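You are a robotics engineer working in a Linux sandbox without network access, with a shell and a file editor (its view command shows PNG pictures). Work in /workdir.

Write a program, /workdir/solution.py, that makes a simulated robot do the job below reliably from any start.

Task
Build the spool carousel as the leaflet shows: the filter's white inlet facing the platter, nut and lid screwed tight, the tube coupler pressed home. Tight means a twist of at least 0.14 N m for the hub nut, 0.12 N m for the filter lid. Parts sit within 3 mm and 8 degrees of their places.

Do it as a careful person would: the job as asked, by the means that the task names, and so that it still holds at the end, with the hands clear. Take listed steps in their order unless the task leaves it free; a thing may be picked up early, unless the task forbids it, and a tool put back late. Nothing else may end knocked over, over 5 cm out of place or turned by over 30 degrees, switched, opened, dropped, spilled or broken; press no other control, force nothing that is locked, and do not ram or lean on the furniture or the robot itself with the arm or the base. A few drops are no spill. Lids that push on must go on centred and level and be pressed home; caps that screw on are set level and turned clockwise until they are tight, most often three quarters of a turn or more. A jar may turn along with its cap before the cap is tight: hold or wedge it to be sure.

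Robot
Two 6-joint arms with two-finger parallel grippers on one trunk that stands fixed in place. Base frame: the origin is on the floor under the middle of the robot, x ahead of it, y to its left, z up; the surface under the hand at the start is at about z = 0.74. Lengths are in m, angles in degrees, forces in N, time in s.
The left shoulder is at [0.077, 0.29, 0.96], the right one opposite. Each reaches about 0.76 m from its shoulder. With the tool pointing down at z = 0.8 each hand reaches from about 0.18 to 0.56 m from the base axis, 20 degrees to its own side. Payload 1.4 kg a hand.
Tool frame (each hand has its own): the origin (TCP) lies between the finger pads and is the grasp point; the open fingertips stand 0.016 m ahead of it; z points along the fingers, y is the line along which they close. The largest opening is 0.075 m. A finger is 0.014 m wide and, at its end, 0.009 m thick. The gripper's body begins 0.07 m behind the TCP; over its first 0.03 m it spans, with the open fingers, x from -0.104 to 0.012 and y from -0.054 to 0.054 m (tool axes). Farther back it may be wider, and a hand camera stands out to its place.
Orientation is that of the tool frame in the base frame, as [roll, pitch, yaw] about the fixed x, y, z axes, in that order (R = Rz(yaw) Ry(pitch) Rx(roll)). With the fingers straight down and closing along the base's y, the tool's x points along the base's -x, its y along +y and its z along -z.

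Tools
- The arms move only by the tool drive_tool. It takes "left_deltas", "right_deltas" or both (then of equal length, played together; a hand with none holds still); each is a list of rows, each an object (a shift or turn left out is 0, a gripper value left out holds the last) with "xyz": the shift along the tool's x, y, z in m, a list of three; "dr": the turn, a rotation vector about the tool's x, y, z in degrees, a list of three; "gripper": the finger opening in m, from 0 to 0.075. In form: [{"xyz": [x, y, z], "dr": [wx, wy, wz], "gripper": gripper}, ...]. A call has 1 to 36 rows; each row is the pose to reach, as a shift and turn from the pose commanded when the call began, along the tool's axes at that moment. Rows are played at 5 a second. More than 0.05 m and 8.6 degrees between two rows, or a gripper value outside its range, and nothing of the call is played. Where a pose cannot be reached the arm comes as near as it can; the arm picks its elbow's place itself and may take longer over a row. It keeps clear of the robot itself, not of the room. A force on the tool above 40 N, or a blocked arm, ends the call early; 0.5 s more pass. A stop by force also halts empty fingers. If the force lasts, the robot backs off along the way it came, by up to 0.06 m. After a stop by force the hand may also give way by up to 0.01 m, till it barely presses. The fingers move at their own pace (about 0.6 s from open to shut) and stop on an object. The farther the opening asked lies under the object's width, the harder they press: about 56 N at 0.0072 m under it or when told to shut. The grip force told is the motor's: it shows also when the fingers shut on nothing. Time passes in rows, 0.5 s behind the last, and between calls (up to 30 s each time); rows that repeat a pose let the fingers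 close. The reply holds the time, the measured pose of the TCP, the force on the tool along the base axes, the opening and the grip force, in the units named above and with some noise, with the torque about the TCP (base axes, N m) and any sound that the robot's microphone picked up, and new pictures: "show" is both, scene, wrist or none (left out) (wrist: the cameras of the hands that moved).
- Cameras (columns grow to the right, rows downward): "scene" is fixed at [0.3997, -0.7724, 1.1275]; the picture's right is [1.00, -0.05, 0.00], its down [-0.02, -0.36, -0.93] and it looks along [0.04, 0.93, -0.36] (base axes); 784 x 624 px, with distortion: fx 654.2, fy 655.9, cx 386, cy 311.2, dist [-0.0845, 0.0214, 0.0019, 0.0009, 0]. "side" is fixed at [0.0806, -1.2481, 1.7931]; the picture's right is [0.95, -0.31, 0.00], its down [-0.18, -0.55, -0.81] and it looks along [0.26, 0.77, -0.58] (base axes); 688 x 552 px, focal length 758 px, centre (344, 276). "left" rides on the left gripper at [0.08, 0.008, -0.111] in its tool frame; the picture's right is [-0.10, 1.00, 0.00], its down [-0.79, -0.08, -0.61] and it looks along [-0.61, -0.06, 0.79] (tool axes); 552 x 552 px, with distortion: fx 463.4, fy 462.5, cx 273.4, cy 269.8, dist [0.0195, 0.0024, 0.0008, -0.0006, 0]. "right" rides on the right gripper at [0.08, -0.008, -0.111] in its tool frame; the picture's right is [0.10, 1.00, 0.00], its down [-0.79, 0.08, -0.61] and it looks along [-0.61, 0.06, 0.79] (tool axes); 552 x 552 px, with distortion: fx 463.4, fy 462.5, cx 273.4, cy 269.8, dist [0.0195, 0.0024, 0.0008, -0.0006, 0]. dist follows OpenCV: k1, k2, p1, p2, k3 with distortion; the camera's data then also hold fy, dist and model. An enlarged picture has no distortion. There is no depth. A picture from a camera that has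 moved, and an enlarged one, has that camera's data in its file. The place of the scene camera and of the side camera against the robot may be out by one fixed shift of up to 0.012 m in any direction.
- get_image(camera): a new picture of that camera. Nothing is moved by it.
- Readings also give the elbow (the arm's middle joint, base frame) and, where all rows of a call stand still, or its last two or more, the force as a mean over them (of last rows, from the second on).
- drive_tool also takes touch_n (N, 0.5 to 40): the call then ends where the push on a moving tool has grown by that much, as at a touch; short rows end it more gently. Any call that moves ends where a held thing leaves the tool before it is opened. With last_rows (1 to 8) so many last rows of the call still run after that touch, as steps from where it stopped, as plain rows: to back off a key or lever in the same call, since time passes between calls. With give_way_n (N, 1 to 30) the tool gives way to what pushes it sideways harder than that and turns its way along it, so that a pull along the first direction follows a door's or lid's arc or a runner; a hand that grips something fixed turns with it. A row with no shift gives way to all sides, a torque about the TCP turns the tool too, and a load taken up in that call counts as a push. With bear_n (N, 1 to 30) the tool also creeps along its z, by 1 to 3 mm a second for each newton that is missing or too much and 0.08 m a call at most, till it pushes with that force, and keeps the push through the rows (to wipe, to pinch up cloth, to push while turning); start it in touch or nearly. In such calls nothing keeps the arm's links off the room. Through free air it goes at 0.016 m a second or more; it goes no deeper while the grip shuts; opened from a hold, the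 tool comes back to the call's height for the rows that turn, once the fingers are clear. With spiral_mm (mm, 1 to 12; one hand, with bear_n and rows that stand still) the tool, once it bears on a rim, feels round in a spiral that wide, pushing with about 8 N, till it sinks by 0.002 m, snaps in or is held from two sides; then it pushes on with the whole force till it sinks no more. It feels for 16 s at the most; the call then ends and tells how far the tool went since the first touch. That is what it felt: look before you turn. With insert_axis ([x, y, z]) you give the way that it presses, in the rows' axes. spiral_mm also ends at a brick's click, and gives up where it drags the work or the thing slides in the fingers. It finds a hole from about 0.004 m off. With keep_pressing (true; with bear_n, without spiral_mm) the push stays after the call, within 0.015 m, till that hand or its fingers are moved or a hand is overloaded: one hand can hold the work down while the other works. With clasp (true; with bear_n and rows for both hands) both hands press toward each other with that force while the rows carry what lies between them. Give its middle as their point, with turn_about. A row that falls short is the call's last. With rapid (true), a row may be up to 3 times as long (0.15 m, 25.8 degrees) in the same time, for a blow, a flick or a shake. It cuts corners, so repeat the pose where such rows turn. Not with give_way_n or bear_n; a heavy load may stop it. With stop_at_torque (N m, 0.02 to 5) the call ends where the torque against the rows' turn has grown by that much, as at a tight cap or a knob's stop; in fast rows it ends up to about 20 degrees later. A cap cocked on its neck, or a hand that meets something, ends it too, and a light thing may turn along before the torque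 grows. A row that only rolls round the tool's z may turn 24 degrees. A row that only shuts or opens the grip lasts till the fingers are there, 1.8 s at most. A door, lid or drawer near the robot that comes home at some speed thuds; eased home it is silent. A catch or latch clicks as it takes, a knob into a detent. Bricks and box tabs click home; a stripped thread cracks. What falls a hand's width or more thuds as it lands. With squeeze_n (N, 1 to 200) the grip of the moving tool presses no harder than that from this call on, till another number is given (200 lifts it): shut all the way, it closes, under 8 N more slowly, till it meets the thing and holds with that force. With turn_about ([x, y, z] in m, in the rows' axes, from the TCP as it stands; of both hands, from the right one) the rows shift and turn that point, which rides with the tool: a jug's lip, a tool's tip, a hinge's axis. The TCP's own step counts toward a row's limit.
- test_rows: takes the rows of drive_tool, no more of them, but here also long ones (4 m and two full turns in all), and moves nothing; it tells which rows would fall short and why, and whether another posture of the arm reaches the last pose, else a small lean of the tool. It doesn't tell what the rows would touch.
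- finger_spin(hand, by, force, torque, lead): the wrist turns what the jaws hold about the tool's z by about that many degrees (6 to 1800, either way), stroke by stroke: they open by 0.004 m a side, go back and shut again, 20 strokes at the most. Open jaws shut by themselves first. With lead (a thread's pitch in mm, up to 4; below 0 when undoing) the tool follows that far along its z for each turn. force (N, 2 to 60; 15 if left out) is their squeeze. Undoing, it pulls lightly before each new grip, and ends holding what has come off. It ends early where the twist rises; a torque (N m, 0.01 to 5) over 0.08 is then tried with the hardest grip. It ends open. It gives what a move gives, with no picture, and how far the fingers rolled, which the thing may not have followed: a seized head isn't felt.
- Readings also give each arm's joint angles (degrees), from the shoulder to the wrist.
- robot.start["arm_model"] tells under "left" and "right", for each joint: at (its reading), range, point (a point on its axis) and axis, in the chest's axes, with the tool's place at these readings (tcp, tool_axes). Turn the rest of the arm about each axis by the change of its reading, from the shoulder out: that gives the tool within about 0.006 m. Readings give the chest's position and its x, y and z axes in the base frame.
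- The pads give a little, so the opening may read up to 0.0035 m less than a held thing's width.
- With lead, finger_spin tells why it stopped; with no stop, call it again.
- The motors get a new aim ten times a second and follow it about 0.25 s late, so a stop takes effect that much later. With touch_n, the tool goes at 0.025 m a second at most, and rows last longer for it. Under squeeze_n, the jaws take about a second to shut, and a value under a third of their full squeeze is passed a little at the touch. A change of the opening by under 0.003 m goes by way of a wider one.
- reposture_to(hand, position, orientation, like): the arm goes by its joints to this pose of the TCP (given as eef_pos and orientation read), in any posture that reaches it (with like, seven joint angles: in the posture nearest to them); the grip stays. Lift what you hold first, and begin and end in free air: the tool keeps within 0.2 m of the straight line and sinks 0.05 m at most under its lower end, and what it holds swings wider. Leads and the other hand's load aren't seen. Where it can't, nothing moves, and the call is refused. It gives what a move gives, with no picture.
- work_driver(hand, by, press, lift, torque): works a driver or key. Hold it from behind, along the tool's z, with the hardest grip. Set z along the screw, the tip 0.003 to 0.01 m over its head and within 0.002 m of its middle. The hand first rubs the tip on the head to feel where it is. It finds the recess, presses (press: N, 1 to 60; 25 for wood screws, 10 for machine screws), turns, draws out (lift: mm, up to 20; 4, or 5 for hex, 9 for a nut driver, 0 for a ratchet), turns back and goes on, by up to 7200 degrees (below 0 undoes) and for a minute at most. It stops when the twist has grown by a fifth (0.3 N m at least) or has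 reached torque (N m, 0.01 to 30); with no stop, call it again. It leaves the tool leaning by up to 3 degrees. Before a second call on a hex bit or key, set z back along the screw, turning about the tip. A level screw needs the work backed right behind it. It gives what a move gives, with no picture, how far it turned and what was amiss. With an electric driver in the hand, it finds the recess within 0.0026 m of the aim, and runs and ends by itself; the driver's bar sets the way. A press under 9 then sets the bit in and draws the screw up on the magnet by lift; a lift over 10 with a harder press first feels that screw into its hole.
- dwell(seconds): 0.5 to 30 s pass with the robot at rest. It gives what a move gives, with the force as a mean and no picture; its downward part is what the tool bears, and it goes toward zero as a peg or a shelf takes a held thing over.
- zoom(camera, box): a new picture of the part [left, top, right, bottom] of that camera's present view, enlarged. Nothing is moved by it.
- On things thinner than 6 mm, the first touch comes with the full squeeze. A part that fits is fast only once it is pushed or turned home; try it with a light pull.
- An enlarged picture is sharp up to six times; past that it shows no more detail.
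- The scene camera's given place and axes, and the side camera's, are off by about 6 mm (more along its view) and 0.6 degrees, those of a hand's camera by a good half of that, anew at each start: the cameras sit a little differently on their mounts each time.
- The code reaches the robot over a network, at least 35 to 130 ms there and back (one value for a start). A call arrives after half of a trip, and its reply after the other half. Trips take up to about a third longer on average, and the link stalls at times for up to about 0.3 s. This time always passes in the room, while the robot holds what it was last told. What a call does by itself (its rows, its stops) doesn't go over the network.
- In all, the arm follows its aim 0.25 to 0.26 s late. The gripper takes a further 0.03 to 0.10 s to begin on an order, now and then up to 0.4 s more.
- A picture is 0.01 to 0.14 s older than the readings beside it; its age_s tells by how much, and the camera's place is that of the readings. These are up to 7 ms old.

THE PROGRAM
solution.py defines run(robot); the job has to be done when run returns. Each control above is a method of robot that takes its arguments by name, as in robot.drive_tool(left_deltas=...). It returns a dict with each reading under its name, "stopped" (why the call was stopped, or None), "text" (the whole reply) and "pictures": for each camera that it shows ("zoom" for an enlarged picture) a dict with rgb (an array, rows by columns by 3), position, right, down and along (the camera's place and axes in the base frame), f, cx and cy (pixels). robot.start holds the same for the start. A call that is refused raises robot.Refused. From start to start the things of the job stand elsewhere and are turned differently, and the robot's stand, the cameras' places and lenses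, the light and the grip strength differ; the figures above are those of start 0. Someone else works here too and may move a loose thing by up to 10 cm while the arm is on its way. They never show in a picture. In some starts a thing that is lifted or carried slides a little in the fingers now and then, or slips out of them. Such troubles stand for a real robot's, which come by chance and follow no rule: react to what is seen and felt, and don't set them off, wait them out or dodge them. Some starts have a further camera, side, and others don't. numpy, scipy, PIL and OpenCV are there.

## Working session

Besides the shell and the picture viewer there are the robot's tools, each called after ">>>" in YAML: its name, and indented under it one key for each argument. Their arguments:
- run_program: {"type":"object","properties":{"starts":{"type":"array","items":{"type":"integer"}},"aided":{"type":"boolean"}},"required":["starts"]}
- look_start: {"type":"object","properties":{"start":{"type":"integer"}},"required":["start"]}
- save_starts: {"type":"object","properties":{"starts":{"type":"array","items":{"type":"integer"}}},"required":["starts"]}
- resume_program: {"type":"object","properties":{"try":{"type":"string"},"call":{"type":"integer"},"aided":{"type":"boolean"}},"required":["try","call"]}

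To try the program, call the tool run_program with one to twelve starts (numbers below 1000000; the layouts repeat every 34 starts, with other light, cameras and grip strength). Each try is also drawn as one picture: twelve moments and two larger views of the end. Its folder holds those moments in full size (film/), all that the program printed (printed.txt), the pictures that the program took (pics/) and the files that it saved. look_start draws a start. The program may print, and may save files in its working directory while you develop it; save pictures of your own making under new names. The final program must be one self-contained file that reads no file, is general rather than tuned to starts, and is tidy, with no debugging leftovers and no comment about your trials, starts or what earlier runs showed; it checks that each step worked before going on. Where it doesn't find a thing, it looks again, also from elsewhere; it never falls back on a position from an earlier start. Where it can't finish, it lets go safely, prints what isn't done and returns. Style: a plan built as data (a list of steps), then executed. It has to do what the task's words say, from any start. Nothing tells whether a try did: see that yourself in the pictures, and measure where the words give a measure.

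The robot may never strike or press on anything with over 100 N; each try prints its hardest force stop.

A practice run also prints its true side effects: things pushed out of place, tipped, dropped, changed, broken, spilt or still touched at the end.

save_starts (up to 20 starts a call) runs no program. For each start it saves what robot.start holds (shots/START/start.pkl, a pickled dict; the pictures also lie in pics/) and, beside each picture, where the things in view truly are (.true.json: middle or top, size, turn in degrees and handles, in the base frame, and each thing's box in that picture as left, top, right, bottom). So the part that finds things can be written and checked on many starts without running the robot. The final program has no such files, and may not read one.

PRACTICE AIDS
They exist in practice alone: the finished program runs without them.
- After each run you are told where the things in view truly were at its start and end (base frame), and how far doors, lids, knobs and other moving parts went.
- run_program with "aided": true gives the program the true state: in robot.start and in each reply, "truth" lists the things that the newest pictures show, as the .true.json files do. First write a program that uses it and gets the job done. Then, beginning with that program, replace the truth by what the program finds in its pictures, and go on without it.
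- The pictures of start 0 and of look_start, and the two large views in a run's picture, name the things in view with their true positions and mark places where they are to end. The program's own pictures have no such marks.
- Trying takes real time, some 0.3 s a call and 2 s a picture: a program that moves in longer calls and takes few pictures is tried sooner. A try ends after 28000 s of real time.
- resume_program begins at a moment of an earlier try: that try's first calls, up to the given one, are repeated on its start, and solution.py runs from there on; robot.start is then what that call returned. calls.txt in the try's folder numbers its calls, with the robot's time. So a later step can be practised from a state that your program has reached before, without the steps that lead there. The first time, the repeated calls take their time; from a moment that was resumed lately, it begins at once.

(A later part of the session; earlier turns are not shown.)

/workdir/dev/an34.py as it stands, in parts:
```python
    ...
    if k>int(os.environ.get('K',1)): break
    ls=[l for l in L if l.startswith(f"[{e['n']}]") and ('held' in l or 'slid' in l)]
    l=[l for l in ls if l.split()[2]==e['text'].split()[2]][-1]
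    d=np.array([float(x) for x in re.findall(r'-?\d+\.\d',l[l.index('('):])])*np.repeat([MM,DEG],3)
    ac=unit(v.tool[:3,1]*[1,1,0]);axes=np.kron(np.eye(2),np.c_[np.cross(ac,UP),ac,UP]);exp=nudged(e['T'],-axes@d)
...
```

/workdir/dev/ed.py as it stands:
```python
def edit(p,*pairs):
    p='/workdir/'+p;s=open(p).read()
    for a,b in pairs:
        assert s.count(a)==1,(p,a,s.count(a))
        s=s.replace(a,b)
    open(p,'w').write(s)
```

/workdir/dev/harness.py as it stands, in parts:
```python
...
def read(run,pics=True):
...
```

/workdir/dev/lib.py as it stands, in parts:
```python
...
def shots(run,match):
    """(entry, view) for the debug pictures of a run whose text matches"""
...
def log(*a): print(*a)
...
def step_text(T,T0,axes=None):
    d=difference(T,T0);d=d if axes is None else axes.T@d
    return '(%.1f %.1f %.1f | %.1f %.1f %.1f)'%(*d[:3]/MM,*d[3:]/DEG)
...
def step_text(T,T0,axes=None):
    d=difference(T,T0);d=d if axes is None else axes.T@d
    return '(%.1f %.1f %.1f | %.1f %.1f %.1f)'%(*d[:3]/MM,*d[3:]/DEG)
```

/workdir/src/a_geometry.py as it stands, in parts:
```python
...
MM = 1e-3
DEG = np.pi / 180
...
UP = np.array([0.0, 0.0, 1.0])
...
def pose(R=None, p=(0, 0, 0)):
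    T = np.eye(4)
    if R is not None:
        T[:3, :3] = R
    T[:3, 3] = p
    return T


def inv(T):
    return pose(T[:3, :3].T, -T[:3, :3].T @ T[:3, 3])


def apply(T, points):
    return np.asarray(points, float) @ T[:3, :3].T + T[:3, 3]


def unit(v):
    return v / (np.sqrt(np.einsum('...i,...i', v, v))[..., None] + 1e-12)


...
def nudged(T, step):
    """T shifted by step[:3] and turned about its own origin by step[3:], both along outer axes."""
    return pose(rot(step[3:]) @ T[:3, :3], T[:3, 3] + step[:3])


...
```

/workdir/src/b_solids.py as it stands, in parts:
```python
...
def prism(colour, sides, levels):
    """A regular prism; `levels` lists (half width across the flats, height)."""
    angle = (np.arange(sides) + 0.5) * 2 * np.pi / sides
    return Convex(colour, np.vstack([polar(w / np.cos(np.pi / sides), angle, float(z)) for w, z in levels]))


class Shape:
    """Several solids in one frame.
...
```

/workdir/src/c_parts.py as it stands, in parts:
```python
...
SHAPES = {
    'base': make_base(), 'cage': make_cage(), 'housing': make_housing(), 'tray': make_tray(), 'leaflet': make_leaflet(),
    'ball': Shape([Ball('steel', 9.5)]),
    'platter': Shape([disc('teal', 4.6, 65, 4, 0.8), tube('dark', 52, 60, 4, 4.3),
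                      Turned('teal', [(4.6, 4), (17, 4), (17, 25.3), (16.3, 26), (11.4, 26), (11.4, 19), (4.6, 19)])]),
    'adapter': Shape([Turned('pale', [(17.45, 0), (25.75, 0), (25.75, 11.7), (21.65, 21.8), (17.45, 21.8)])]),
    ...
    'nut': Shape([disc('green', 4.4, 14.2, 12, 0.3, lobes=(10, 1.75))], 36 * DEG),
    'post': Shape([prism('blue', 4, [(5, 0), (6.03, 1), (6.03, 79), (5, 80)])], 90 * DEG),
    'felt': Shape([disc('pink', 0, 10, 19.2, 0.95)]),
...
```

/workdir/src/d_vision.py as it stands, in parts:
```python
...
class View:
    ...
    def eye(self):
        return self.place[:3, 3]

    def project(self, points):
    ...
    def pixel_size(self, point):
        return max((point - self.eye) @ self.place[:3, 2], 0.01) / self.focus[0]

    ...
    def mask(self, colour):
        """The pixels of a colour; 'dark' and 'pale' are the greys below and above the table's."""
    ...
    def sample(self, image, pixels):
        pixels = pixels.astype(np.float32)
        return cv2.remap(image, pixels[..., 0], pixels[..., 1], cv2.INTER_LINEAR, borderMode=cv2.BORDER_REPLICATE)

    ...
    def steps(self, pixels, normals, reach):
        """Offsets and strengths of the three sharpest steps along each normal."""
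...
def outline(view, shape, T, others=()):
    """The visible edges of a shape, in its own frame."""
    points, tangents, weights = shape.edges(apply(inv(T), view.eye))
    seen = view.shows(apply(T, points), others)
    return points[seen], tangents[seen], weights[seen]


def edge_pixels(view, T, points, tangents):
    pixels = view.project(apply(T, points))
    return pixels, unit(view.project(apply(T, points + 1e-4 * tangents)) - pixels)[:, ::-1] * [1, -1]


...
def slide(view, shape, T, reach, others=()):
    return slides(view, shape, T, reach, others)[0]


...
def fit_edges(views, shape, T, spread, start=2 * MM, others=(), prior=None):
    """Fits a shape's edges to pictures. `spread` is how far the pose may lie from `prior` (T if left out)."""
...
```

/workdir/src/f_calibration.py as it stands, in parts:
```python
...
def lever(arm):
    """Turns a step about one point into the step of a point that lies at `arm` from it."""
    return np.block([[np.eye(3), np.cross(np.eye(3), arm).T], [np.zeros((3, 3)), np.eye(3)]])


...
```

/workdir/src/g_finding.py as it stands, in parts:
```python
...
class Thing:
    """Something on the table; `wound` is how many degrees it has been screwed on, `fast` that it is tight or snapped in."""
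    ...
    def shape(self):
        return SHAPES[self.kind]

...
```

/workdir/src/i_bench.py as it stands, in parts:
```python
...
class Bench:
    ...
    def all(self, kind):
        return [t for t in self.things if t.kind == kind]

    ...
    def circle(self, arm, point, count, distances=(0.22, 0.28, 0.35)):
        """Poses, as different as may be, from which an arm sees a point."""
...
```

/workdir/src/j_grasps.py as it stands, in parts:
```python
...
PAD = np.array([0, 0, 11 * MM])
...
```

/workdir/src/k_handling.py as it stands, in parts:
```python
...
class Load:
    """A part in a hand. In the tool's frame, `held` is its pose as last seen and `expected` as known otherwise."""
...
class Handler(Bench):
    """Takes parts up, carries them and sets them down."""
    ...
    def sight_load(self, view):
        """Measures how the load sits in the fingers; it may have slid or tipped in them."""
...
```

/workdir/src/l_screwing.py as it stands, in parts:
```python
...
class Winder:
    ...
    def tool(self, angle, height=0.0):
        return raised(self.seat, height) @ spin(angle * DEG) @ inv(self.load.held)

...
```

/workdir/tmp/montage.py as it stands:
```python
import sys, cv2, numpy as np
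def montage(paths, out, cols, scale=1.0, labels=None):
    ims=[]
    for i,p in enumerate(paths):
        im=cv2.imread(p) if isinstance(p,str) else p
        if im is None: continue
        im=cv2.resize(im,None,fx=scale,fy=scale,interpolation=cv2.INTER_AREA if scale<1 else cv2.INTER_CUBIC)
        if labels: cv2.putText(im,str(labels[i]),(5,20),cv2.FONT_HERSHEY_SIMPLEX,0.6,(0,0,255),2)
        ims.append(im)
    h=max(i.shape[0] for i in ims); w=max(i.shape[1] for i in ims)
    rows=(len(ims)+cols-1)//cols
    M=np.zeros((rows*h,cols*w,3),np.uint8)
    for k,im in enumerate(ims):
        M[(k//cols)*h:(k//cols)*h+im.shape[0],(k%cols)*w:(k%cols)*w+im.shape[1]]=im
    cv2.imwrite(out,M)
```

```bash
cd /workdir; cat dev/an33.py; cat dev/lib.py; sed -n 100,212p src/b_solids.py
```

```text
from lib import *
sys.path.insert(0,'/workdir/tmp')
from montage import montage
I=[]
for run in sys.argv[1:]:
  k=0
  for e,v in shots(run,'^held post'):
    k+=1
    if k>int(os.environ.get('K',1)): break
    u,w=v.project(apply(e['T'],UP*.078)).astype(int)
    im=(255*(v.rgb/255.)**.45).astype(np.uint8)[max(w-70,0):w+70,max(u-70,0):u+70,::-1].copy()
    im=cv2.resize(im,(420,420),interpolation=cv2.INTER_CUBIC)
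    p,_,_=outline(v,SHAPES['post'],e['T'])
    for x,y in (v.project(apply(e['T'],p))-[max(u-70,0),max(w-70,0)])*3+1: cv2.circle(im,(int(x),int(y)),2,(0,0,255),-1)
    cv2.putText(im,f"{run} {e['n']}",(5,20),0,.6,(255,0,255),2);I.append(im)
montage(I,'/workdir/tmp/m.png',4,.8)
"""loads the src files into one namespace (development only)"""
import glob,os,sys,pickle,time
sys.path.insert(0,'/workdir/tmp')
from montage import montage
for _f in sorted(glob.glob(os.environ.get('SRC','/workdir/src')+'/[a-y]_*.py')):
    exec(compile(open(_f).read(),_f,'exec'),globals())
np.set_printoptions(precision=2,suppress=True,linewidth=190)
def overlay(view,items,sc=1.0,box=None,r=1):
    im=cv2.resize(view.rgb[:,:,::-1].copy(),None,fx=sc,fy=sc,interpolation=cv2.INTER_CUBIC)
    for k,it in enumerate(items):
        shape,T=it[:2];P,D,w=outline(view,shape,T,it[2] if len(it)>2 else ())
        if len(P)==0: continue
        for p,x in zip(view.project(apply(T,P)),w):
            cv2.circle(im,tuple(int(round(v*8)) for v in (p+.5)*sc-.5),8*r,[(0,0,255),(255,0,255),(0,255,0)][k%3] if x>.9 else (255,128,0),-1,cv2.LINE_AA,3)
    if box is not None:
        c=(view.project(box[0])*sc).astype(int);h=int(box[1]/view.pixel_size(box[0])*sc)
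        im=cv2.getRectSubPix(im,(2*h,2*h),tuple(map(float,c)));im=cv2.resize(im,(box[2],box[2]),interpolation=cv2.INTER_AREA)
    return im
from harness import *
def load_run(run):
    """calibrated arms and all wrist views of a run"""
    out=pickle.load(open(f'/workdir/runs/{run}/out.pkl','rb'));R=Replay(run)
    A={h:Arm(R,h,s) for h,s in(('left',1),('right',-1))}
    for h,a in A.items(): a.mount=out[h]['mount'];a.white=out[h]['white'];a.adjust(out[h]['errors'])
    V={}
    for i,(nm,kw,r) in enumerate(read(run)):
        if nm in('drive_tool','reposture_to') and isinstance(r,dict):
            h=kw.get('hand') or ('left' if 'left_deltas' in kw else 'right');a=A[h];a.take(r)
            if h in r['pictures']: V[i]=a.look();V[i].who=h
    for h,a in A.items():
        balance_white(a,[v for v in V.values() if v.who==h][:8])
    for i,v in V.items(): V[i]=A[v.who].view(*v.source);V[i].who=v.who
    return out,A,V
import json,re
NAMES={'ball cage':'cage','spool platter':'platter','ball bearing':'bearing','brass washer':'washer','filter post':'post','hub adapter':'adapter','filter housing':'housing','hub nut':'nut','felt wiper':'felt','steel ball':'ball','carousel base':'base'}
def truth(run,base):
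    """true start poses, carried into the frame in which the base is at `base`"""
    s=int(re.search(r'start(\d+)',run).group(1))%34
    th=json.load(open(f'/workdir/shots/{s}/pics/000_scene.true.json'))['things']
    P=[(NAMES.get(t['name'],t['name']),pose(rot(UP*t['yaw']*DEG),[*t['centre'][:2],t['foot_top_z'][0]]),t) for t in th]
    G=base@inv(P[0][1]@at(-34))
    return [(n,G@T,t) for n,T,t in P[1:]]
def mosaic(V,h=0,xr=(.8,.1),yr=(.62,-.62),px=.001):
    X,Y=np.meshgrid(np.arange(*xr,-px),np.arange(*yr,-px),indexing='ij');P=np.stack([X,Y,0*X+TABLE+h],-1)
    acc=np.zeros(P.shape);best=np.zeros(X.shape)
    for v in V:
        uv=v.project(P);ok=cv2.resize(v.shows(P[::5,::5].reshape(-1,3)).reshape(P[::5,::5].shape[:2]).astype(np.uint8),X.shape[::-1],interpolation=cv2.INTER_NEAREST)>0
        w=ok/(.1+np.linalg.norm(P[...,:2]-v.eye[:2],axis=-1));m=w>best;best[m]=w[m];acc[m]=v.sample(v.balanced,uv)[m]
    return np.clip(acc[:,:,::-1]*1.1,0,255).astype(np.uint8)
def shots(run,match):
    """(entry, view) for the debug pictures of a run whose text matches"""
    f=open(f'/workdir/runs/{run}/fits.pkl','rb');E=[]
    while True:
        try:E.append(pickle.load(f))
        except EOFError:break
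    E=[e for e in E if re.search(match,e['text'])];want={e['n'] for e in E}|{e['n']-1 for e in E};pics={};n=-1
    for nm,kw,r in read(run,False):
        if isinstance(r,dict):
            n+=1
            if n in want: pics[n]=r['pictures']
    for e in E:
        wide=e['text'].startswith('base')
        c=[p for k in(e['n'],e['n']-1) for nm,p in pics.get(k,{}).items() if (nm!='zoom')==wide]
        if not c: continue
        p=dict(c[0],rgb=cv2.imdecode(c[0]['rgb'],1))
        v=View(p,e['place'],[(Hand(e['opening']),e['tool']),(SHELF,np.eye(4))],e.get('white',(.85,.87,.78)));v.tool=e['tool'];v.source=(p,None,None,e['opening'])
        k,T,ot=e['poses'][0];e.update(kind=k,T=T,others=[(SHAPES[a],b) for a,b in ot]);yield e,v
def log(*a): print(*a)
def show(*a): pass
def side_look(*a): pass
def step_text(T,T0,axes=None):
    d=difference(T,T0);d=d if axes is None else axes.T@d
    return '(%.1f %.1f %.1f | %.1f %.1f %.1f)'%(*d[:3]/MM,*d[3:]/DEG)
def tool_text(T): return 'at %.0f %.0f %.0f yaw %.0f pitch %.0f'%(*T[:3,3]/MM,bearing(T[:3,1])/DEG-90,-np.arctan2(T[2,0],-T[2,2])/DEG)
class _U(pickle.Unpickler):
    def persistent_load(s,k): return None if k=='robot' else globals()[k]
def state(run,step):
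    """the bench as it was at a checkpoint"""
    t=[float(re.search(r' t ([\d.]+)',l).group(1)) for l in open(f'/workdir/runs/{run}/log.txt') if f'CHECKPOINT step {step} ' in l][0]
    F=sorted(glob.glob('/workdir/state/%.2f_*'%t),key=lambda f:abs(os.path.getmtime(f)-os.path.getmtime(f'/workdir/runs/{run}/log.txt')))
    if len(F)>1:
        keys={'%.2f_%.4f_%.4f'%(r['t'],r['left_eef_pos'][0],r['right_eef_pos'][0]) for nm,kw,r in read(run,False) if nm=='dwell'};F=[f for f in F if os.path.basename(f)[:-4] in keys]
    return _U(open(F[0],'rb')).load()[0]
import traceback
def sound(a): return ''
def step_text(T,T0,axes=None):
    d=difference(T,T0);d=d if axes is None else axes.T@d
    return '(%.1f %.1f %.1f | %.1f %.1f %.1f)'%(*d[:3]/MM,*d[3:]/DEG)
        angle, R = np.arange(40) * 2 * np.pi / 40, swing(UP, sight)
        points = polar(np.sqrt(1 - near ** 2), angle, near) @ R.T * self.radius + UP * self.radius
        return points, polar(1.0, angle + np.pi / 2, 0.0) @ R.T, np.ones(40)


class Convex:
    """The convex hull of some points."""

    def __init__(self, colour, points, frame=None):
        self.colour, self.frame = colour, np.eye(4) if frame is None else frame
        self.points = np.array(points, float) * MM
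        hull = ConvexHull(self.points)
        self.faces, self.normals = self.points[hull.simplices], hull.equations[:, :3]
        self.planes = np.unique(hull.equations.round(6), axis=0)
        found = []
        for i, k in np.ndindex(hull.neighbors.shape):
            j = hull.neighbors[i, k]
            a, b = np.delete(self.faces[i], k, 0)
            length = np.linalg.norm(b - a)
            if i < j and self.normals[i] @ self.normals[j] < 0.9999 and length > 2.5 * MM:
                count = int(min(2.4 * np.sqrt(length / MM), 30))
                found.append([a + np.outer((np.arange(count) + 1) / (count + 1), b - a)]
                             + [np.tile(v, (count, 1)) for v in (unit(b - a), self.normals[i], self.normals[j])])
        self.rims = [np.vstack(c) for c in zip(*found)]

    def edges(self, eye):
        return seen_edges(*self.rims, eye)

    def surface(self, count, rng):
        a, b, c = self.faces.transpose(1, 0, 2)
        areas = np.linalg.norm(np.cross(b - a, c - a), axis=1) / 2
        i = rng.choice(len(areas), count, p=areas / areas.sum())
        return (self.faces[i] * rng.dirichlet([2, 2, 2], count)[..., None]).sum(1), self.normals[i], areas.sum()

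    def corners(self):
        return self.points

    def blocks(self, starts, eye):
        rate = unit(eye - starts) @ self.planes[:, :3].T + 1e-12
        cross = -(starts @ self.planes[:, :3].T + self.planes[:, 3] + 0.1 * MM) / rate
        return np.where(rate < 0, cross, 0.5 * MM).max(1) < np.where(rate > 0, cross, np.inf).min(1)


def tube(colour, inner, outer, low, high, frame=None):
    return Turned(colour, [(inner, low), (outer, low), (outer, high), (inner, high)], frame)


def disc(colour, inner, outer, height, chamfer, lobes=(0, 0.0)):
    rim = [(outer - chamfer, 0), (outer, chamfer), (outer, height - chamfer), (outer - chamfer, height)]
    return Turned(colour, [(inner, 0), *rim, (inner, height)], lobes=lobes)


def block(colour, xs, ys, zs, frame=None):
    return Convex(colour, [(x, y, z) for x in xs for y in ys for z in zs], frame)


def plate(colour, xs, ys, zs, chamfer):
    levels = ((zs[0], chamfer), (zs[0] + chamfer, 0), (zs[1] - chamfer, 0), (zs[1], chamfer))
    return Convex(colour, [(x - np.sign(x) * inset, y - np.sign(y) * inset, z) for x in xs for y in ys for z, inset in levels])


def prism(colour, sides, levels):
    """A regular prism; `levels` lists (half width across the flats, height)."""
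    angle = (np.arange(sides) + 0.5) * 2 * np.pi / sides
    return Convex(colour, np.vstack([polar(w / np.cos(np.pi / sides), angle, float(z)) for w, z in levels]))


class Shape:
    """Several solids in one frame.

    `period` is the turn about z after which it looks the same (0: any); `turns` sample a period that repeats.
    """

    def __init__(self, solids, period=0.0):
        self.solids, self.period = solids, period
        rng = np.random.default_rng(0)
        samples = [s.surface(400, rng) for s in solids]
        self.area = sum(area for _, _, area in samples)
        kept = [(apply(s.frame, p[:n]), normals[:n] @ s.frame[:3, :3].T, np.full(n, s.colour))
                for s, (p, normals, area) in zip(solids, samples) for n in [int(400 * area / self.area)]]
        self.dots, self.normals, self.colours = (np.concatenate(c) for c in zip(*kept))
        corners = [apply(s.frame, s.corners()) for s in solids]
        self.corners, self.inverses = np.vstack(corners), [inv(s.frame) for s in solids]
        self.centres = np.array([(c.min(0) + c.max(0)) / 2 for c in corners])
        self.sizes = np.array([np.linalg.norm(c - m, axis=1).max() + 0.1 * MM for c, m in zip(corners, self.centres)])
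        self.radius, self.height = np.hypot(*self.corners.T[:2]).max(), self.corners[:, 2].max()
        self.middle, self.size = UP * self.height / 2, np.hypot(self.radius, self.height / 2)
        count = max(int(period * self.radius / (3 * MM)) | 1, 5) if 0 < period < np.pi else 1
        self.turns = (np.arange(count) - count // 2) * period / count

    def blocks(self, points, eye):
        rays, centres = unit(points - eye), self.centres - eye
        near = (centres ** 2).sum(1)[:, None] - (centres @ rays.T) ** 2 < self.sizes[:, None] ** 2
        hit = np.zeros(len(points), bool)
        for i in np.flatnonzero(near.any(1)):
            test, into = near[i] & ~hit, self.inverses[i]
            hit[test] = self.solids[i].blocks(apply(into, points[test]), apply(into, eye))
        return hit

    def edges(self, eye):
        found = []
        for solid, into in zip(self.solids, self.inverses):
            points, tangents, weights = solid.edges(apply(into, eye))
            found.append((apply(solid.frame, points), tangents @ solid.frame[:3, :3].T, weights))
        points, tangents, weights = (np.concatenate(c) for c in zip(*found))
        free = ~self.blocks(points, eye)
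        return points[free], tangents[free], weights[free]

    def skin(self, eye):
        """The surface samples that the eye sees, and their colours; steel has none of its own."""
        facing = ((unit(eye - self.dots) * self.normals).sum(1) > 0.2) & (self.colours != 'steel')
        seen = facing & ~self.blocks(self.dots, eye)
        return self.dots[seen], self.colours[seen]
```

```bash
cd /workdir/dev; export OMP_NUM_THREADS=1; time python3 an34.py post 028_start15 028_start16 028_start17 028_start18 028_start19 028_start20 028_start21 028_start22 027_start13 027_start7 027_start9 027_start10 027_start11 027_start12 2>&1 | cut -c1-260
```

```text
28 15 was 0.90 (-0.7 0.2 -0.7 | 0.0 1.4 -0.3) | z err [] | held 0.98 63 (-0.8 0.2 -0.6 | -0.0 1.1 -0.4)
28 16 was 0.74 (-0.4 0.2 -0.6 | -0.2 0.1 0.5) | z err ['-0.52'] | held 0.81 59 (-0.4 -0.0 -0.3 | -0.4 0.1 0.1)
28 17 was 0.87 (8.0 0.8 -7.0 | 0.7 -2.8 0.8) | z err ['13.01'] | held 0.57 71 (0.4 -0.2 0.4 | 0.4 0.1 0.3) slid 0.99 62 (8.2 0.8 -7.3 | 0.6 -2.5 1.0)
28 18 was 0.88 (-0.1 -0.5 -1.4 | -0.3 -0.8 -0.5) | z err ['-0.05'] | held 0.54 61 (-2.3 -0.2 -1.1 | -0.1 1.8 0.3) slid 0.99 66 (1.9 -0.6 -4.5 | -0.3 -2.8 -0.3)
28 19 was 0.93 (2.3 0.4 -8.0 | 0.2 -2.9 -1.2) | z err ['11.75'] | held 0.74 53 (0.1 0.3 0.0 | 0.2 0.0 -2.0) slid 0.89 55 (-1.2 0.4 -4.6 | 0.2 1.1 -1.1)
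28 20 was 0.88 (1.7 0.1 -0.3 | -0.0 3.0 -1.1) | z err ['4.34'] | held 0.56 50 (1.4 0.3 0.3 | -0.2 -0.6 -0.8) slid 0.98 62 (4.9 -0.0 -2.9 | -0.1 0.0 -0.7)
28 21 was 0.81 (4.1 1.4 3.7 | 0.8 -8.5 0.5) | z err ['10.65'] | held 0.67 45 (-0.2 1.0 0.2 | 0.5 -0.0 -1.3) slid 0.91 54 (2.0 1.4 4.4 | 0.8 -3.1 0.6)
28 22 was 0.94 (2.1 0.4 -4.6 | 0.1 -2.0 0.3) | z err ['0.94'] | held 0.84 61 (-1.9 0.4 -0.9 | 0.0 1.9 0.3)
27 13 was 0.70 (-0.2 0.3 -0.8 | -0.3 3.1 0.2) | z err [] | held 0.53 47 (-1.1 0.6 0.5 | 0.0 1.7 0.4) slid 0.87 45 (6.6 -0.2 -2.3 | -0.2 -0.3 0.1)
27 7 was 0.94 (0.4 -1.2 -0.9 | -0.2 0.3 -0.5) | z err ['0.55'] | held 0.99 60 (0.3 -1.2 -0.7 | -0.3 0.2 -0.5)
27 9 was 0.94 (1.3 0.0 0.8 | 0.4 0.1 -0.2) | z err ['0.48'] | held 0.96 46 (1.4 0.0 0.2 | 0.4 -0.1 0.1)
27 10 was 0.84 (1.9 0.4 0.3 | -0.1 0.2 -0.0) | z err ['0.88'] | held 0.85 55 (1.8 0.4 0.4 | -0.1 0.1 -0.1)
27 11 was 0.94 (0.5 1.3 0.5 | 0.1 1.5 0.3) | z err ['3.26'] | held 0.85 60 (1.0 1.3 0.1 | 0.1 0.1 -0.1)
27 12 was 0.79 (-1.3 1.0 -0.1 | -0.3 0.0 -0.3) | z err ['1.11'] | held 0.83 71 (-1.4 1.0 -0.0 | -0.2 -0.0 -0.9)
real	0m3.624s
user	0m2.:00s
sys	0m0.479s
```

```bash
cd /workdir/dev; export OMP_NUM_THREADS=1; cat > an35.py <<'EOF'
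"""held post: picture with expected (green) and refitted (red) outlines"""
from lib import *
import lib
kind=sys.argv[1]
OUT=[];I=[]
lib.log=lambda *a:OUT.append(' '.join(map(str,a)))
for run in sys.argv[2:]:
  L=open(f'/workdir/runs/{run}/log.txt').read().split('\n');k=0
  for e,v in shots(run,'^held '+kind):
    k+=1
    if k>int(os.environ.get('K',1)): break
    ls=[l for l in L if l.startswith(f"[{e['n']}]") and ('held' in l or 'slid' in l)]
    l=[l for l in ls if l.split()[2]==e['text'].split()[2]][-1]
    d=np.array([float(x) for x in re.findall(r'-?\d+\.\d',l[l.index('('):])])*np.repeat([MM,DEG],3)
    ac=unit(v.tool[:3,1]*[1,1,0]);axes=np.kron(np.eye(2),np.c_[np.cross(ac,UP),ac,UP]);exp=nudged(e['T'],-axes@d)
    h=Handler.__new__(Handler);part=Thing(kind,exp);h.things=[part]+[Thing(next(k for k,s in SHAPES.items() if s is a),b) for a,b in e['others']]
    class A: pose=v.tool
    h.load=Load(A,part,inv(v.tool)@exp,inv(v.tool)@exp,0);OUT.clear()
    try: h.sight_load(v)
    except Trouble as t: OUT.append(str(t))
    print(run,' '.join(OUT))
    v.rgb=(255*(v.rgb/255.)**.55).astype(np.uint8)
    P=v.project(apply(exp,SHAPES[kind].corners));c=(P.min(0)+P.max(0))/2;hh=(P.max(0)-P.min(0))/2+25
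    im=v.rgb[:,:,::-1].copy();s=3
    im=cv2.resize(im,None,fx=s,fy=s,interpolation=cv2.INTER_CUBIC);im0=im.copy()
    for T,col in((exp,(0,255,0)),(part.pose,(0,0,255))):
        p,_,_=outline(v,SHAPES[kind],T,e['others'])
        for x,y in (v.project(apply(T,p))+.5)*s-.5: cv2.circle(im,(int(x),int(y)),2,col,-1)
    x0,y0=np.maximum((c-hh)*s,0).astype(int);x1,y1=((c+hh)*s).astype(int)
    a=np.hstack([im0[y0:y1,x0:x1],im[y0:y1,x0:x1]]);a=cv2.resize(a,(int(a.shape[1]*700/a.shape[0]),700),interpolation=cv2.INTER_AREA)
    cv2.putText(a,run[1:3]+' '+run[9:],(5,20),0,.6,(255,0,255),2);I.append(a)
cv2.imwrite('/workdir/tmp/m.png',np.hstack(I))
EOF
python3 an35.py post 028_start17 028_start18 028_start20
```

```text
028_start17   held 0.57 71 (0.4 -0.2 0.4 | 0.4 0.1 0.3)   slid 0.99 62 (8.2 0.8 -7.3 | 0.6 -2.5 1.0)
028_start18   held 0.54 61 (-2.3 -0.2 -1.1 | -0.1 1.8 0.3)   slid 0.99 66 (1.9 -0.6 -4.5 | -0.3 -2.8 -0.3)
028_start20   held 0.56 50 (1.4 0.3 0.3 | -0.2 -0.6 -0.8)   slid 0.98 62 (4.9 -0.0 -2.9 | -0.1 0.0 -0.7)
```

View /workdir/tmp/m.png

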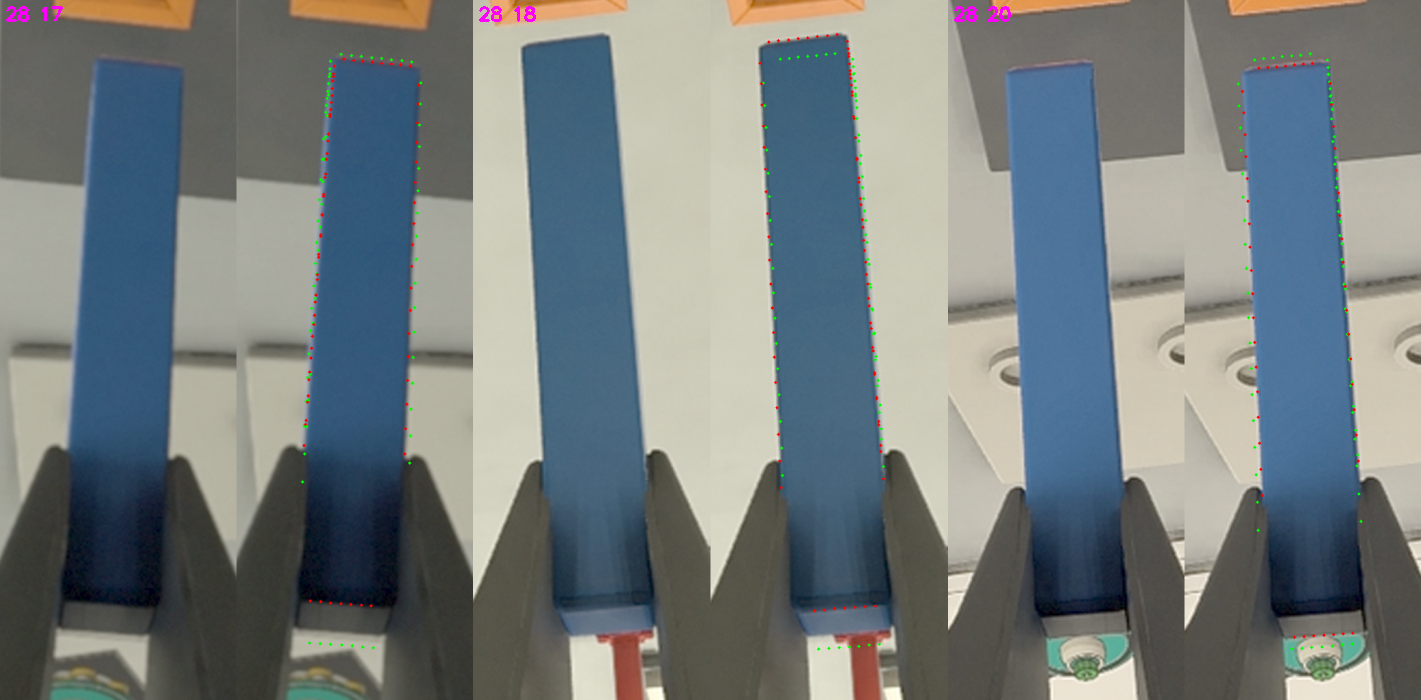

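```bash
cd /workdir; sed -n 1,16p src/b_solids.py; cat dev/ed.py; cat > dev/e41.py <<'EOF'
from ed import edit
edit('src/c_parts.py',("""'post': Shape([prism('blue', 4, [(5, 0), (6.03, 1), (6.03, 79), (5, 80)])], 90 * DEG),""",
"""'post': Shape([prism('blue', 4, [(5, 0), (6.03, 1), (6.03, 79), (5, 80)]), prism('blue', 4, [(5.3, 79.75), (5.3, 79.8)])], 90 * DEG),"""))
EOF
cd /workdir && PYTHONPATH=dev python3 dev/e41.py; cd dev; export OMP_NUM_THREADS=1; python3 an34.py post 028_start15 028_start16 028_start17 028_start18 028_start19 028_start20 028_start21 028_start22 027_start13 027_start7 027_start9 027_start10 027_start11 027_start12 2>&1 | cut -c1-260;  python3 an35.py post 028_start17 028_start19 028_start21 >/dev/null
```

```text
# ---------------------------------------------------------------------------------------------
# Solids. They are given in mm. Each tells its edges as seen from an eye (points, directions and
# weights), a sample of its surface, and which rays it blocks.
# ---------------------------------------------------------------------------------------------

def seen_edges(points, tangents, normals_a, normals_b, eye):
    """Keeps the edges that face the eye; outlines count in full, creases the less the flatter."""
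    front_a, front_b = (((eye - points) * n).sum(1) > 0 for n in (normals_a, normals_b))
    crease = np.where((normals_a * normals_b).sum(1) < 0.4, 0.4, 0.0)
    weights = np.where(front_a != front_b, 1.0, crease * front_a)
    keep = weights > 0
    return points[keep], tangents[keep], weights[keep]


def edit(p,*pairs):
    p='/workdir/'+p;s=open(p).read()
    for a,b in pairs:
        assert s.count(a)==1,(p,a,s.count(a))
        s=s.replace(a,b)
    open(p,'w').write(s)
28 15 was 0.90 (-0.7 0.2 -0.7 | 0.0 1.4 -0.3) | z err [] | held 0.62 87 (-0.9 0.4 -0.4 | -0.0 1.1 1.3) slid 0.94 86 (-0.3 0.2 -1.4 | -0.0 2.9 -0.1)
28 16 was 0.74 (-0.4 0.2 -0.6 | -0.2 0.1 0.5) | z err ['-0.52'] | held 0.61 85 (-0.5 -0.1 -0.1 | -0.3 0.2 -0.7) slid 0.76 80 (0.1 -0.1 -4.9 | -0.2 -0.1 -0.9)
28 17 was 0.87 (8.0 0.8 -7.0 | 0.7 -2.8 0.8) | z err ['13.01'] | held 0.69 86 (1.7 -0.1 -0.9 | 0.3 -1.0 0.3) slid 0.79 79 (3.4 -0.0 -3.9 | -0.1 2.8 -1.0)
28 18 was 0.88 (-0.1 -0.5 -1.4 | -0.3 -0.8 -0.5) | z err ['-0.05'] | held 0.70 79 (-1.8 -0.3 -1.4 | -0.2 0.8 0.7) slid 0.88 82 (1.8 -0.6 -4.5 | -0.3 -2.8 -0.3)
28 19 was 0.93 (2.3 0.4 -8.0 | 0.2 -2.9 -1.2) | z err ['11.75'] | held 0.74 77 (-0.8 0.6 -0.2 | 0.2 0.8 1.2) slid 0.97 89 (-3.9 0.5 -4.6 | 0.2 3.9 0.1)
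28 20 was 0.88 (1.7 0.1 -0.3 | -0.0 3.0 -1.1) | z err ['4.34'] | held 0.54 80 (1.6 0.2 -0.4 | -0.3 -1.6 -0.9) slid 0.79 86 (4.1 -0.0 -2.3 | -0.1 0.4 -0.8)
28 21 was 0.81 (4.1 1.4 3.7 | 0.8 -8.5 0.5) | z err ['10.65'] | held 0.52 73 (0.1 1.2 0.1 | 0.5 -0.1 0.7) slid 0.90 78 (3.2 1.4 3.0 | 0.2 -0.3 0.5)
28 22 was 0.94 (2.1 0.4 -4.6 | 0.1 -2.0 0.3) | z err ['0.94'] | held 0.80 75 (-2.0 0.3 -0.7 | -0.1 1.5 0.9) slid 0.92 78 (-1.1 0.4 -1.8 | 0.1 2.7 0.6)
27 13 was 0.70 (-0.2 0.3 -0.8 | -0.3 3.1 0.2) | z err [] | held 0.58 69 (0.4 0.6 0.3 | 0.1 0.8 1.2) slid 0.87 63 (-1.2 0.4 6.3 | 0.1 7.6 -0.9)
27 7 was 0.94 (0.4 -1.2 -0.9 | -0.2 0.3 -0.5) | z err ['0.55'] | held 0.85 87 (0.3 -1.2 -0.7 | -0.3 0.2 -0.5)
27 9 was 0.94 (1.3 0.0 0.8 | 0.4 0.1 -0.2) | z err ['0.48'] | held 0.72 71 (1.4 0.0 0.2 | 0.4 -0.1 0.2) slid 0.79 71 (1.2 0.0 1.3 | 0.4 0.4 -0.1)
27 10 was 0.84 (1.9 0.4 0.3 | -0.1 0.2 -0.0) | z err ['0.88'] | held 0.82 68 (1.8 0.3 0.5 | 0.0 0.1 -1.4)
27 11 was 0.94 (0.5 1.3 0.5 | 0.1 1.5 0.3) | z err ['3.26'] | held 0.93 80 (0.3 1.4 0.7 | 0.1 1.2 0.8)
27 12 was 0.79 (-1.3 1.0 -0.1 | -0.3 0.0 -0.3) | z err ['1.11'] | held 0.89 95 (-1.1 1.0 -0.4 | -0.3 0.3 -0.5)
```

View /workdir/tmp/m.png

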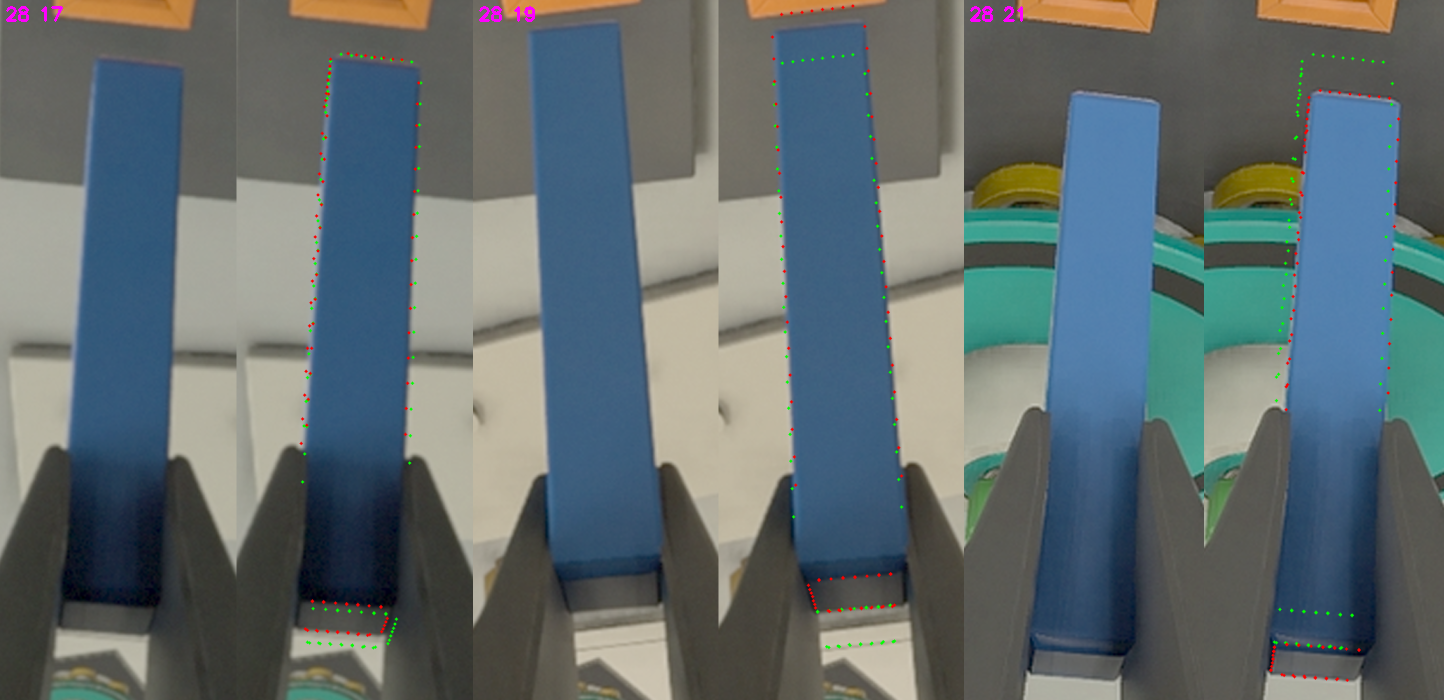

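```bash
cd /workdir/dev; export OMP_NUM_THREADS=1; cat > an36.py <<'EOF'
"""held post: all distinct solutions, with shares by group of edges"""
from lib import *
import lib
kind='post';shape=SHAPES[kind]
def groups(v,T,others):
    p,t,w=outline(v,shape,T,others);px,n=edge_pixels(v,T,p,t);o,s=v.steps(px,n,2)
    ok=((abs(o)<.75)&(s>4)).any(1);own=v.mask('blue').astype(np.float32)
    rim=abs(v.sample(own,(px+2.5*n)[None])-v.sample(own,(px-2.5*n)[None]))[0]
    g=[(abs(t[:,2])>.9),(abs(t[:,2])<.1)&(p[:,2]<.01),(abs(t[:,2])<.1)&(p[:,2]>.07)]
    return ' '.join('%d:%.2f/%.2f'%(m.sum(),ok[m].mean(),rim[m].mean()) if m.any() else '-' for m in g)
for run in sys.argv[1:]:
  L=open(f'/workdir/runs/{run}/log.txt').read().split('\n');k=0
  for e,v in shots(run,'^held '+kind):
    k+=1
    if k>int(os.environ.get('K',1)): break
    ls=[l for l in L if l.startswith(f"[{e['n']}]") and ('held' in l or 'slid' in l)]
    l=[l for l in ls if l.split()[2]==e['text'].split()[2]][-1]
    d=np.array([float(x) for x in re.findall(r'-?\d+\.\d',l[l.index('('):])])*np.repeat([MM,DEG],3)
    ac=unit(v.tool[:3,1]*[1,1,0]);axes=np.kron(np.eye(2),np.c_[np.cross(ac,UP),ac,UP]);exp=nudged(e['T'],-axes@d)
    pad=apply(v.tool,PAD);fr=lever(exp[:3,3]-pad)@axes*np.repeat([MM,DEG],3);loose=fr*np.square([2.5,.4,4,1,6,4])@fr.T
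    S=[]
    for a,s in product((-6,-3,0,3,6),range(-6,13,2)):
        T=slide(v,shape,nudged(exp,axes@[a*MM,0,-s*MM,0,0,0]),.002,e['others'])[0]
        f=fit_edges([v],shape,T,loose,1.5*MM,e['others'],exp)
        if all(np.linalg.norm(f.pose[:3,3]-g.pose[:3,3])>1*MM for g in S): S.append(f)
    print(run,'px %.2f'%(v.pixel_size(pad)/MM))
    for f in sorted(S,key=lambda f:-f.share)[:4]: print('   %.2f'%f.share,step_text(f.pose,exp,axes),groups(v,f.pose,e['others']))
EOF
python3 an36.py 028_start16 028_start17 028_start18 028_start19 028_start20 028_start21 028_start22 027_start13; grep -A60 "STEP post" ../runs/028_start17/log.txt | cut -c1-150 | head -70
```

```text
028_start16 px 0.21
   0.77 (0.1 -0.1 -4.7 | -0.3 -0.2 -0.8) 35:0.94/0.56 8:1.00/0.00 41:0.61/0.12
   0.73 (0.2 0.1 -6.2 | 0.4 1.3 -0.2) 27:0.48/0.59 14:0.93/0.19 38:0.79/0.19
   0.73 (-0.2 0.0 -2.6 | -0.2 0.4 0.0) 35:0.83/0.54 8:1.00/0.00 41:0.68/0.31
   0.68 (-0.9 0.6 3.7 | 0.3 0.7 -0.2) 37:0.76/0.58 14:0.93/0.00 47:0.64/0.20
028_start17 px 0.25
   0.78 (4.8 -0.0 -4.4 | -0.2 2.6 -1.1) 47:0.64/0.97 15:1.00/1.00 29:1.00/0.00
   0.77 (7.5 0.8 -6.4 | 0.8 -3.4 1.1) 36:0.86/0.88 8:1.00/1.00 35:0.51/0.00
   0.73 (6.1 0.4 -5.5 | 0.4 0.2 -0.6) 49:0.69/0.92 16:0.50/0.94 35:0.34/0.00
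   0.72 (9.6 1.0 -8.3 | 0.8 -5.3 1.6) 37:0.95/0.85 8:1.00/1.00 35:0.46/0.00
028_start18 px 0.25
   0.88 (1.8 -0.6 -4.5 | -0.3 -2.7 -0.3) 54:0.98/1.00 16:1.00/1.00 28:0.50/0.08
   0.84 (0.3 -0.5 -6.7 | -0.3 -0.8 -0.4) 54:0.96/0.97 16:0.88/0.35 28:0.50/0.10
   0.82 (-1.8 -0.4 -5.0 | -0.2 1.8 -0.5) 52:0.96/0.96 15:0.80/0.35 28:0.50/0.08
   0.82 (4.0 -0.6 -6.2 | -0.3 -4.7 -0.4) 56:0.89/1.00 16:1.00/1.00 28:0.50/0.12
028_start19 px 0.25
   0.92 (-4.1 0.6 -4.4 | 0.3 3.7 0.4) 56:0.91/0.98 16:0.94/0.43 35:0.94/0.37
   0.90 (-0.6 0.4 -5.5 | 0.2 2.8 -1.1) 38:0.84/0.95 8:1.00/1.00 29:1.00/0.46
   0.78 (0.7 0.5 0.6 | 0.2 -1.2 0.1) 38:0.92/0.97 8:0.00/0.00 35:0.74/0.00
   0.77 (2.3 0.4 -8.0 | 0.2 -2.8 -1.2) 42:0.90/0.93 8:1.00/1.00 32:0.44/0.42
028_start20 px 0.26
   0.96 (4.4 -0.0 -3.4 | -0.1 2.3 -0.4) 49:0.98/1.00 15:0.93/0.94 35:1.00/0.00
   0.83 (1.3 0.1 0.1 | -0.1 3.0 -1.3) 34:0.82/0.99 7:1.00/1.00 35:0.69/0.00
   0.81 (5.6 -0.0 0.6 | -0.1 -0.9 -0.5) 48:0.98/1.00 15:0.53/0.53 35:0.71/0.00
   0.79 (7.0 -0.1 -5.2 | -0.1 -3.2 -0.7) 38:0.92/1.00 8:1.00/0.77 35:0.46/0.00
028_start21 px 0.24
   0.95 (4.1 1.4 2.8 | 0.1 -0.5 -0.5) 39:0.90/0.98 16:0.94/0.99 40:0.97/0.26
   0.80 (2.9 1.4 3.1 | 0.1 -0.3 0.6) 38:0.82/0.99 16:0.75/1.00 41:0.98/0.25
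   0.78 (1.7 1.2 4.9 | 0.1 -3.7 0.3) 41:0.63/0.98 16:0.75/1.00 42:0.98/0.22
   0.78 (-0.3 1.2 6.9 | 0.6 1.2 0.8) 36:0.86/1.00 15:1.00/1.00 42:0.67/0.00
028_start22 px 0.24
   0.89 (-1.1 0.4 -1.8 | 0.1 2.7 0.6) 48:0.85/0.98 15:1.00/1.00 28:0.96/0.00
   0.82 (4.1 0.5 -6.5 | 0.2 -4.0 0.4) 40:0.93/0.86 8:1.00/1.00 28:0.50/0.44
   0.82 (2.1 0.4 -4.6 | 0.1 -2.0 0.3) 38:0.95/0.96 8:1.00/1.00 28:0.50/0.00
   0.78 (-4.9 0.3 -0.9 | -0.1 3.8 -0.2) 36:0.67/0.94 7:1.00/0.00 35:0.94/0.00
027_start13 px 0.23
   0.82 (6.6 -0.1 -2.4 | -0.2 -0.1 0.2) 30:0.80/1.00 8:1.00/1.00 28:0.79/0.00
   0.74 (7.2 -0.4 4.3 | -0.2 -1.6 -1.6) 26:0.73/1.00 8:0.00/0.00 28:1.00/0.00
   0.73 (5.4 -0.0 -7.7 | -0.1 0.9 0.6) 46:0.85/0.96 16:0.81/0.29 28:0.50/0.02
   0.72 (6.5 -0.1 -8.8 | -0.1 -2.0 0.2) 34:0.74/0.94 8:1.00/0.00 28:0.50/0.21
[458] STEP post t 940.9
[458] post right 4.96 at 562 -11 821 yaw 2 pitch 30 
[460]   measure post 0.87 0.99 57 (-5.1 0.3 0.2 | -0.1 0.1 1.0)
[460]   grasp 4.77 at 557 -11 821 yaw 3 pitch 30
[463]   measure post 0.61 0.92 73 (0.1 0.6 -0.1 | -0.0 0.0 -0.3)
[463]   measure post 0.62 0.86 72 (0.5 0.6 -0.2 | -0.1 -0.2 -90.4)
[463]   measure post 0.52 0.99 63 (31.5 4.4 -0.2 | -74.1 63.4 -67.5)
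[463]   grasp 4.80 at 557 -11 821 yaw 3 pitch 30
[464]   down [ 0.12 -0.34  0.96] q3 48
[465]   shut 11.3 23.2 [ 0.14 -0.23  1.46]
[466]   put 3.11 at 349 -125 863 yaw -3 pitch 30
[468]   held 0.62 64 (0.5 -0.2 0.3 | 0.4 0.5 0.2)
[468]   slid 0.87 63 (8.0 0.8 -7.0 | 0.7 -2.8 0.8)
[468]   base 0.71 120 (-0.6 -1.1 1.3 | 0.0 0.3 0.2) z 0.3
[468]   close 0.76 241 (-0.6 0.0 0.7 | 0.1 0.0 0.1)
[473]   settled [-0.99 -1.65 25.14]
[475]   held 1.00 62 (0.7 0.1 0.3 | -0.2 0.3 0.4)
[475]   base 0.65 145 (4.6 -0.8 -1.0 | -0.0 -0.3 -0.5) z -0.0
[475]   close 0.60 291 (-0.2 0.0 0.2 | 0.0 -0.1 0.0)
[475]   before [-3.68 -0.78 26.29] q3 125
[476]   sunk to 14: [-0.36  0.22 14.25] [-0.7  0.2  2.3] 
[477]   sunk to 0: [ 5.32  1.52 13.01] [-0.7 -1.4 11.1] 
[478]   press 3 [ 4.73  1.84 13.64] [-1.4 -1.3  1.4] 
[479]   press 7 [ 3.31  1.41 13.5 ] [0.8 0.2 2.6] 
[480]   press 11 [ 1.86  1.2  12.78] [-0.1 -1.6  6.1] 
[481]   eased [ 4.11  1.74 14.18]
[481]   MISS
[483]   held 0.69 49 (-0.4 -0.2 0.8 | -0.5 0.7 2.1)
[483]   slid 0.97 64 (-3.0 -0.8 -1.1 | -0.8 2.7 0.7)
[483]   base 0.74 130 (-3.1 1.7 0.8 | 0.1 0.1 0.7) z 1.0
[483]   close 0.77 261 (-0.9 0.1 1.1 | -0.0 0.1 -0.1)
[484]   settled [-0.3  -0.61 24.53]
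[486]   held 0.91 64 (-0.0 -0.2 0.1 | -0.0 -0.1 0.0)
[486]   base 0.59 150 (1.5 -0.7 -2.0 | -0.0 -0.1 -0.3) z 0.1
[486]   close 0.61 301 (0.0 0.0 0.1 | 0.0 -0.0 -0.0)
[486]   before [-1.1  -0.1  26.42] q3 127
[487]   sunk to 14: [-0.86 -0.85 13.06] [0.1 1.  2.6] 
[488]   sunk to 0: [ 0.9   0.09 12.17] [-1.7 -1.3 11.8] 
[489]   press 3 [ 0.54 -0.29 12.39] [-0.2  0.3  1.8] 
[490]   press 7 [ 0.78 -0.   12.05] [-1.5 -2.   5.6] 
[491]   press 11 [-0.44 -0.39 11.55] [3.  1.8 9.1] 
[492]   eased [ 1.95  0.42 12.86]
[494]   base 0.62 106 (1.6 0.0 -0.4 | -0.1 0.0 -0.2) z -0.2
[495]   measure post 0.52 0.42 55 (2.0 -0.0 -0.4 | -0.3 -0.5 0.3)
[496]   base 0.71 182 (-1.6 2.4 -0.1 | 0.1 -0.2 0.3) z -0.3
[497]   measure post 0.05 0.00 60 (-0.7 0.2 7.1 | -0.4 -0.1 33.8)
[498]   base 0.67 252 (0.5 -1.9 0.1 | -0.1 0.2 -0.0) z -0.2
[499]   measure post 0.05 0.00 54 (2.2 3.5 -0.1 | -0.0 -0.2 -3.8)
[500]   base 0.68 149 (1.4 0.7 0.4 | 0.1 -0.2 -0.1) z 0.3
[501]   measure post 0.19 0.02 58 (2.3 -0.3 6.7 | 2.5 0.6 10.1)
[504] found post 0.5 [ 449.13 -130.81  752.26] lying
[504] TROUBLE the post did not stay in its place
[506] post right 3.63 at 382 -127 762 yaw -4 pitch 25 
[508]   measure post 0.76 0.99 60 (-3.9 0.7 0.2 | -0.1 0.3 0.9)
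[508]   measure post 0.76 0.99 60 (-3.9 0.7 0.2 | -0.1 0.4 0.9)
[508]   grasp 4.80 at 378 -127 763 yaw -3 pitch 25
[511]   measure post 0.80 0.99 58 (1.2 0.1 -0.5 | -0.1 -0.3 -0.2)
[511]   measure post 0.77 0.99 54 (1.3 0.1 -0.6 | -0.1 -0.5 -0.3)
[511]   grasp 4.41 at 379 -127 762 yaw -3 pitch 25
[516]   down [1.82 0.17 2.52] q3 124
[517]   shut 11.1 24.4 [1.58 0.86 2.83]
```

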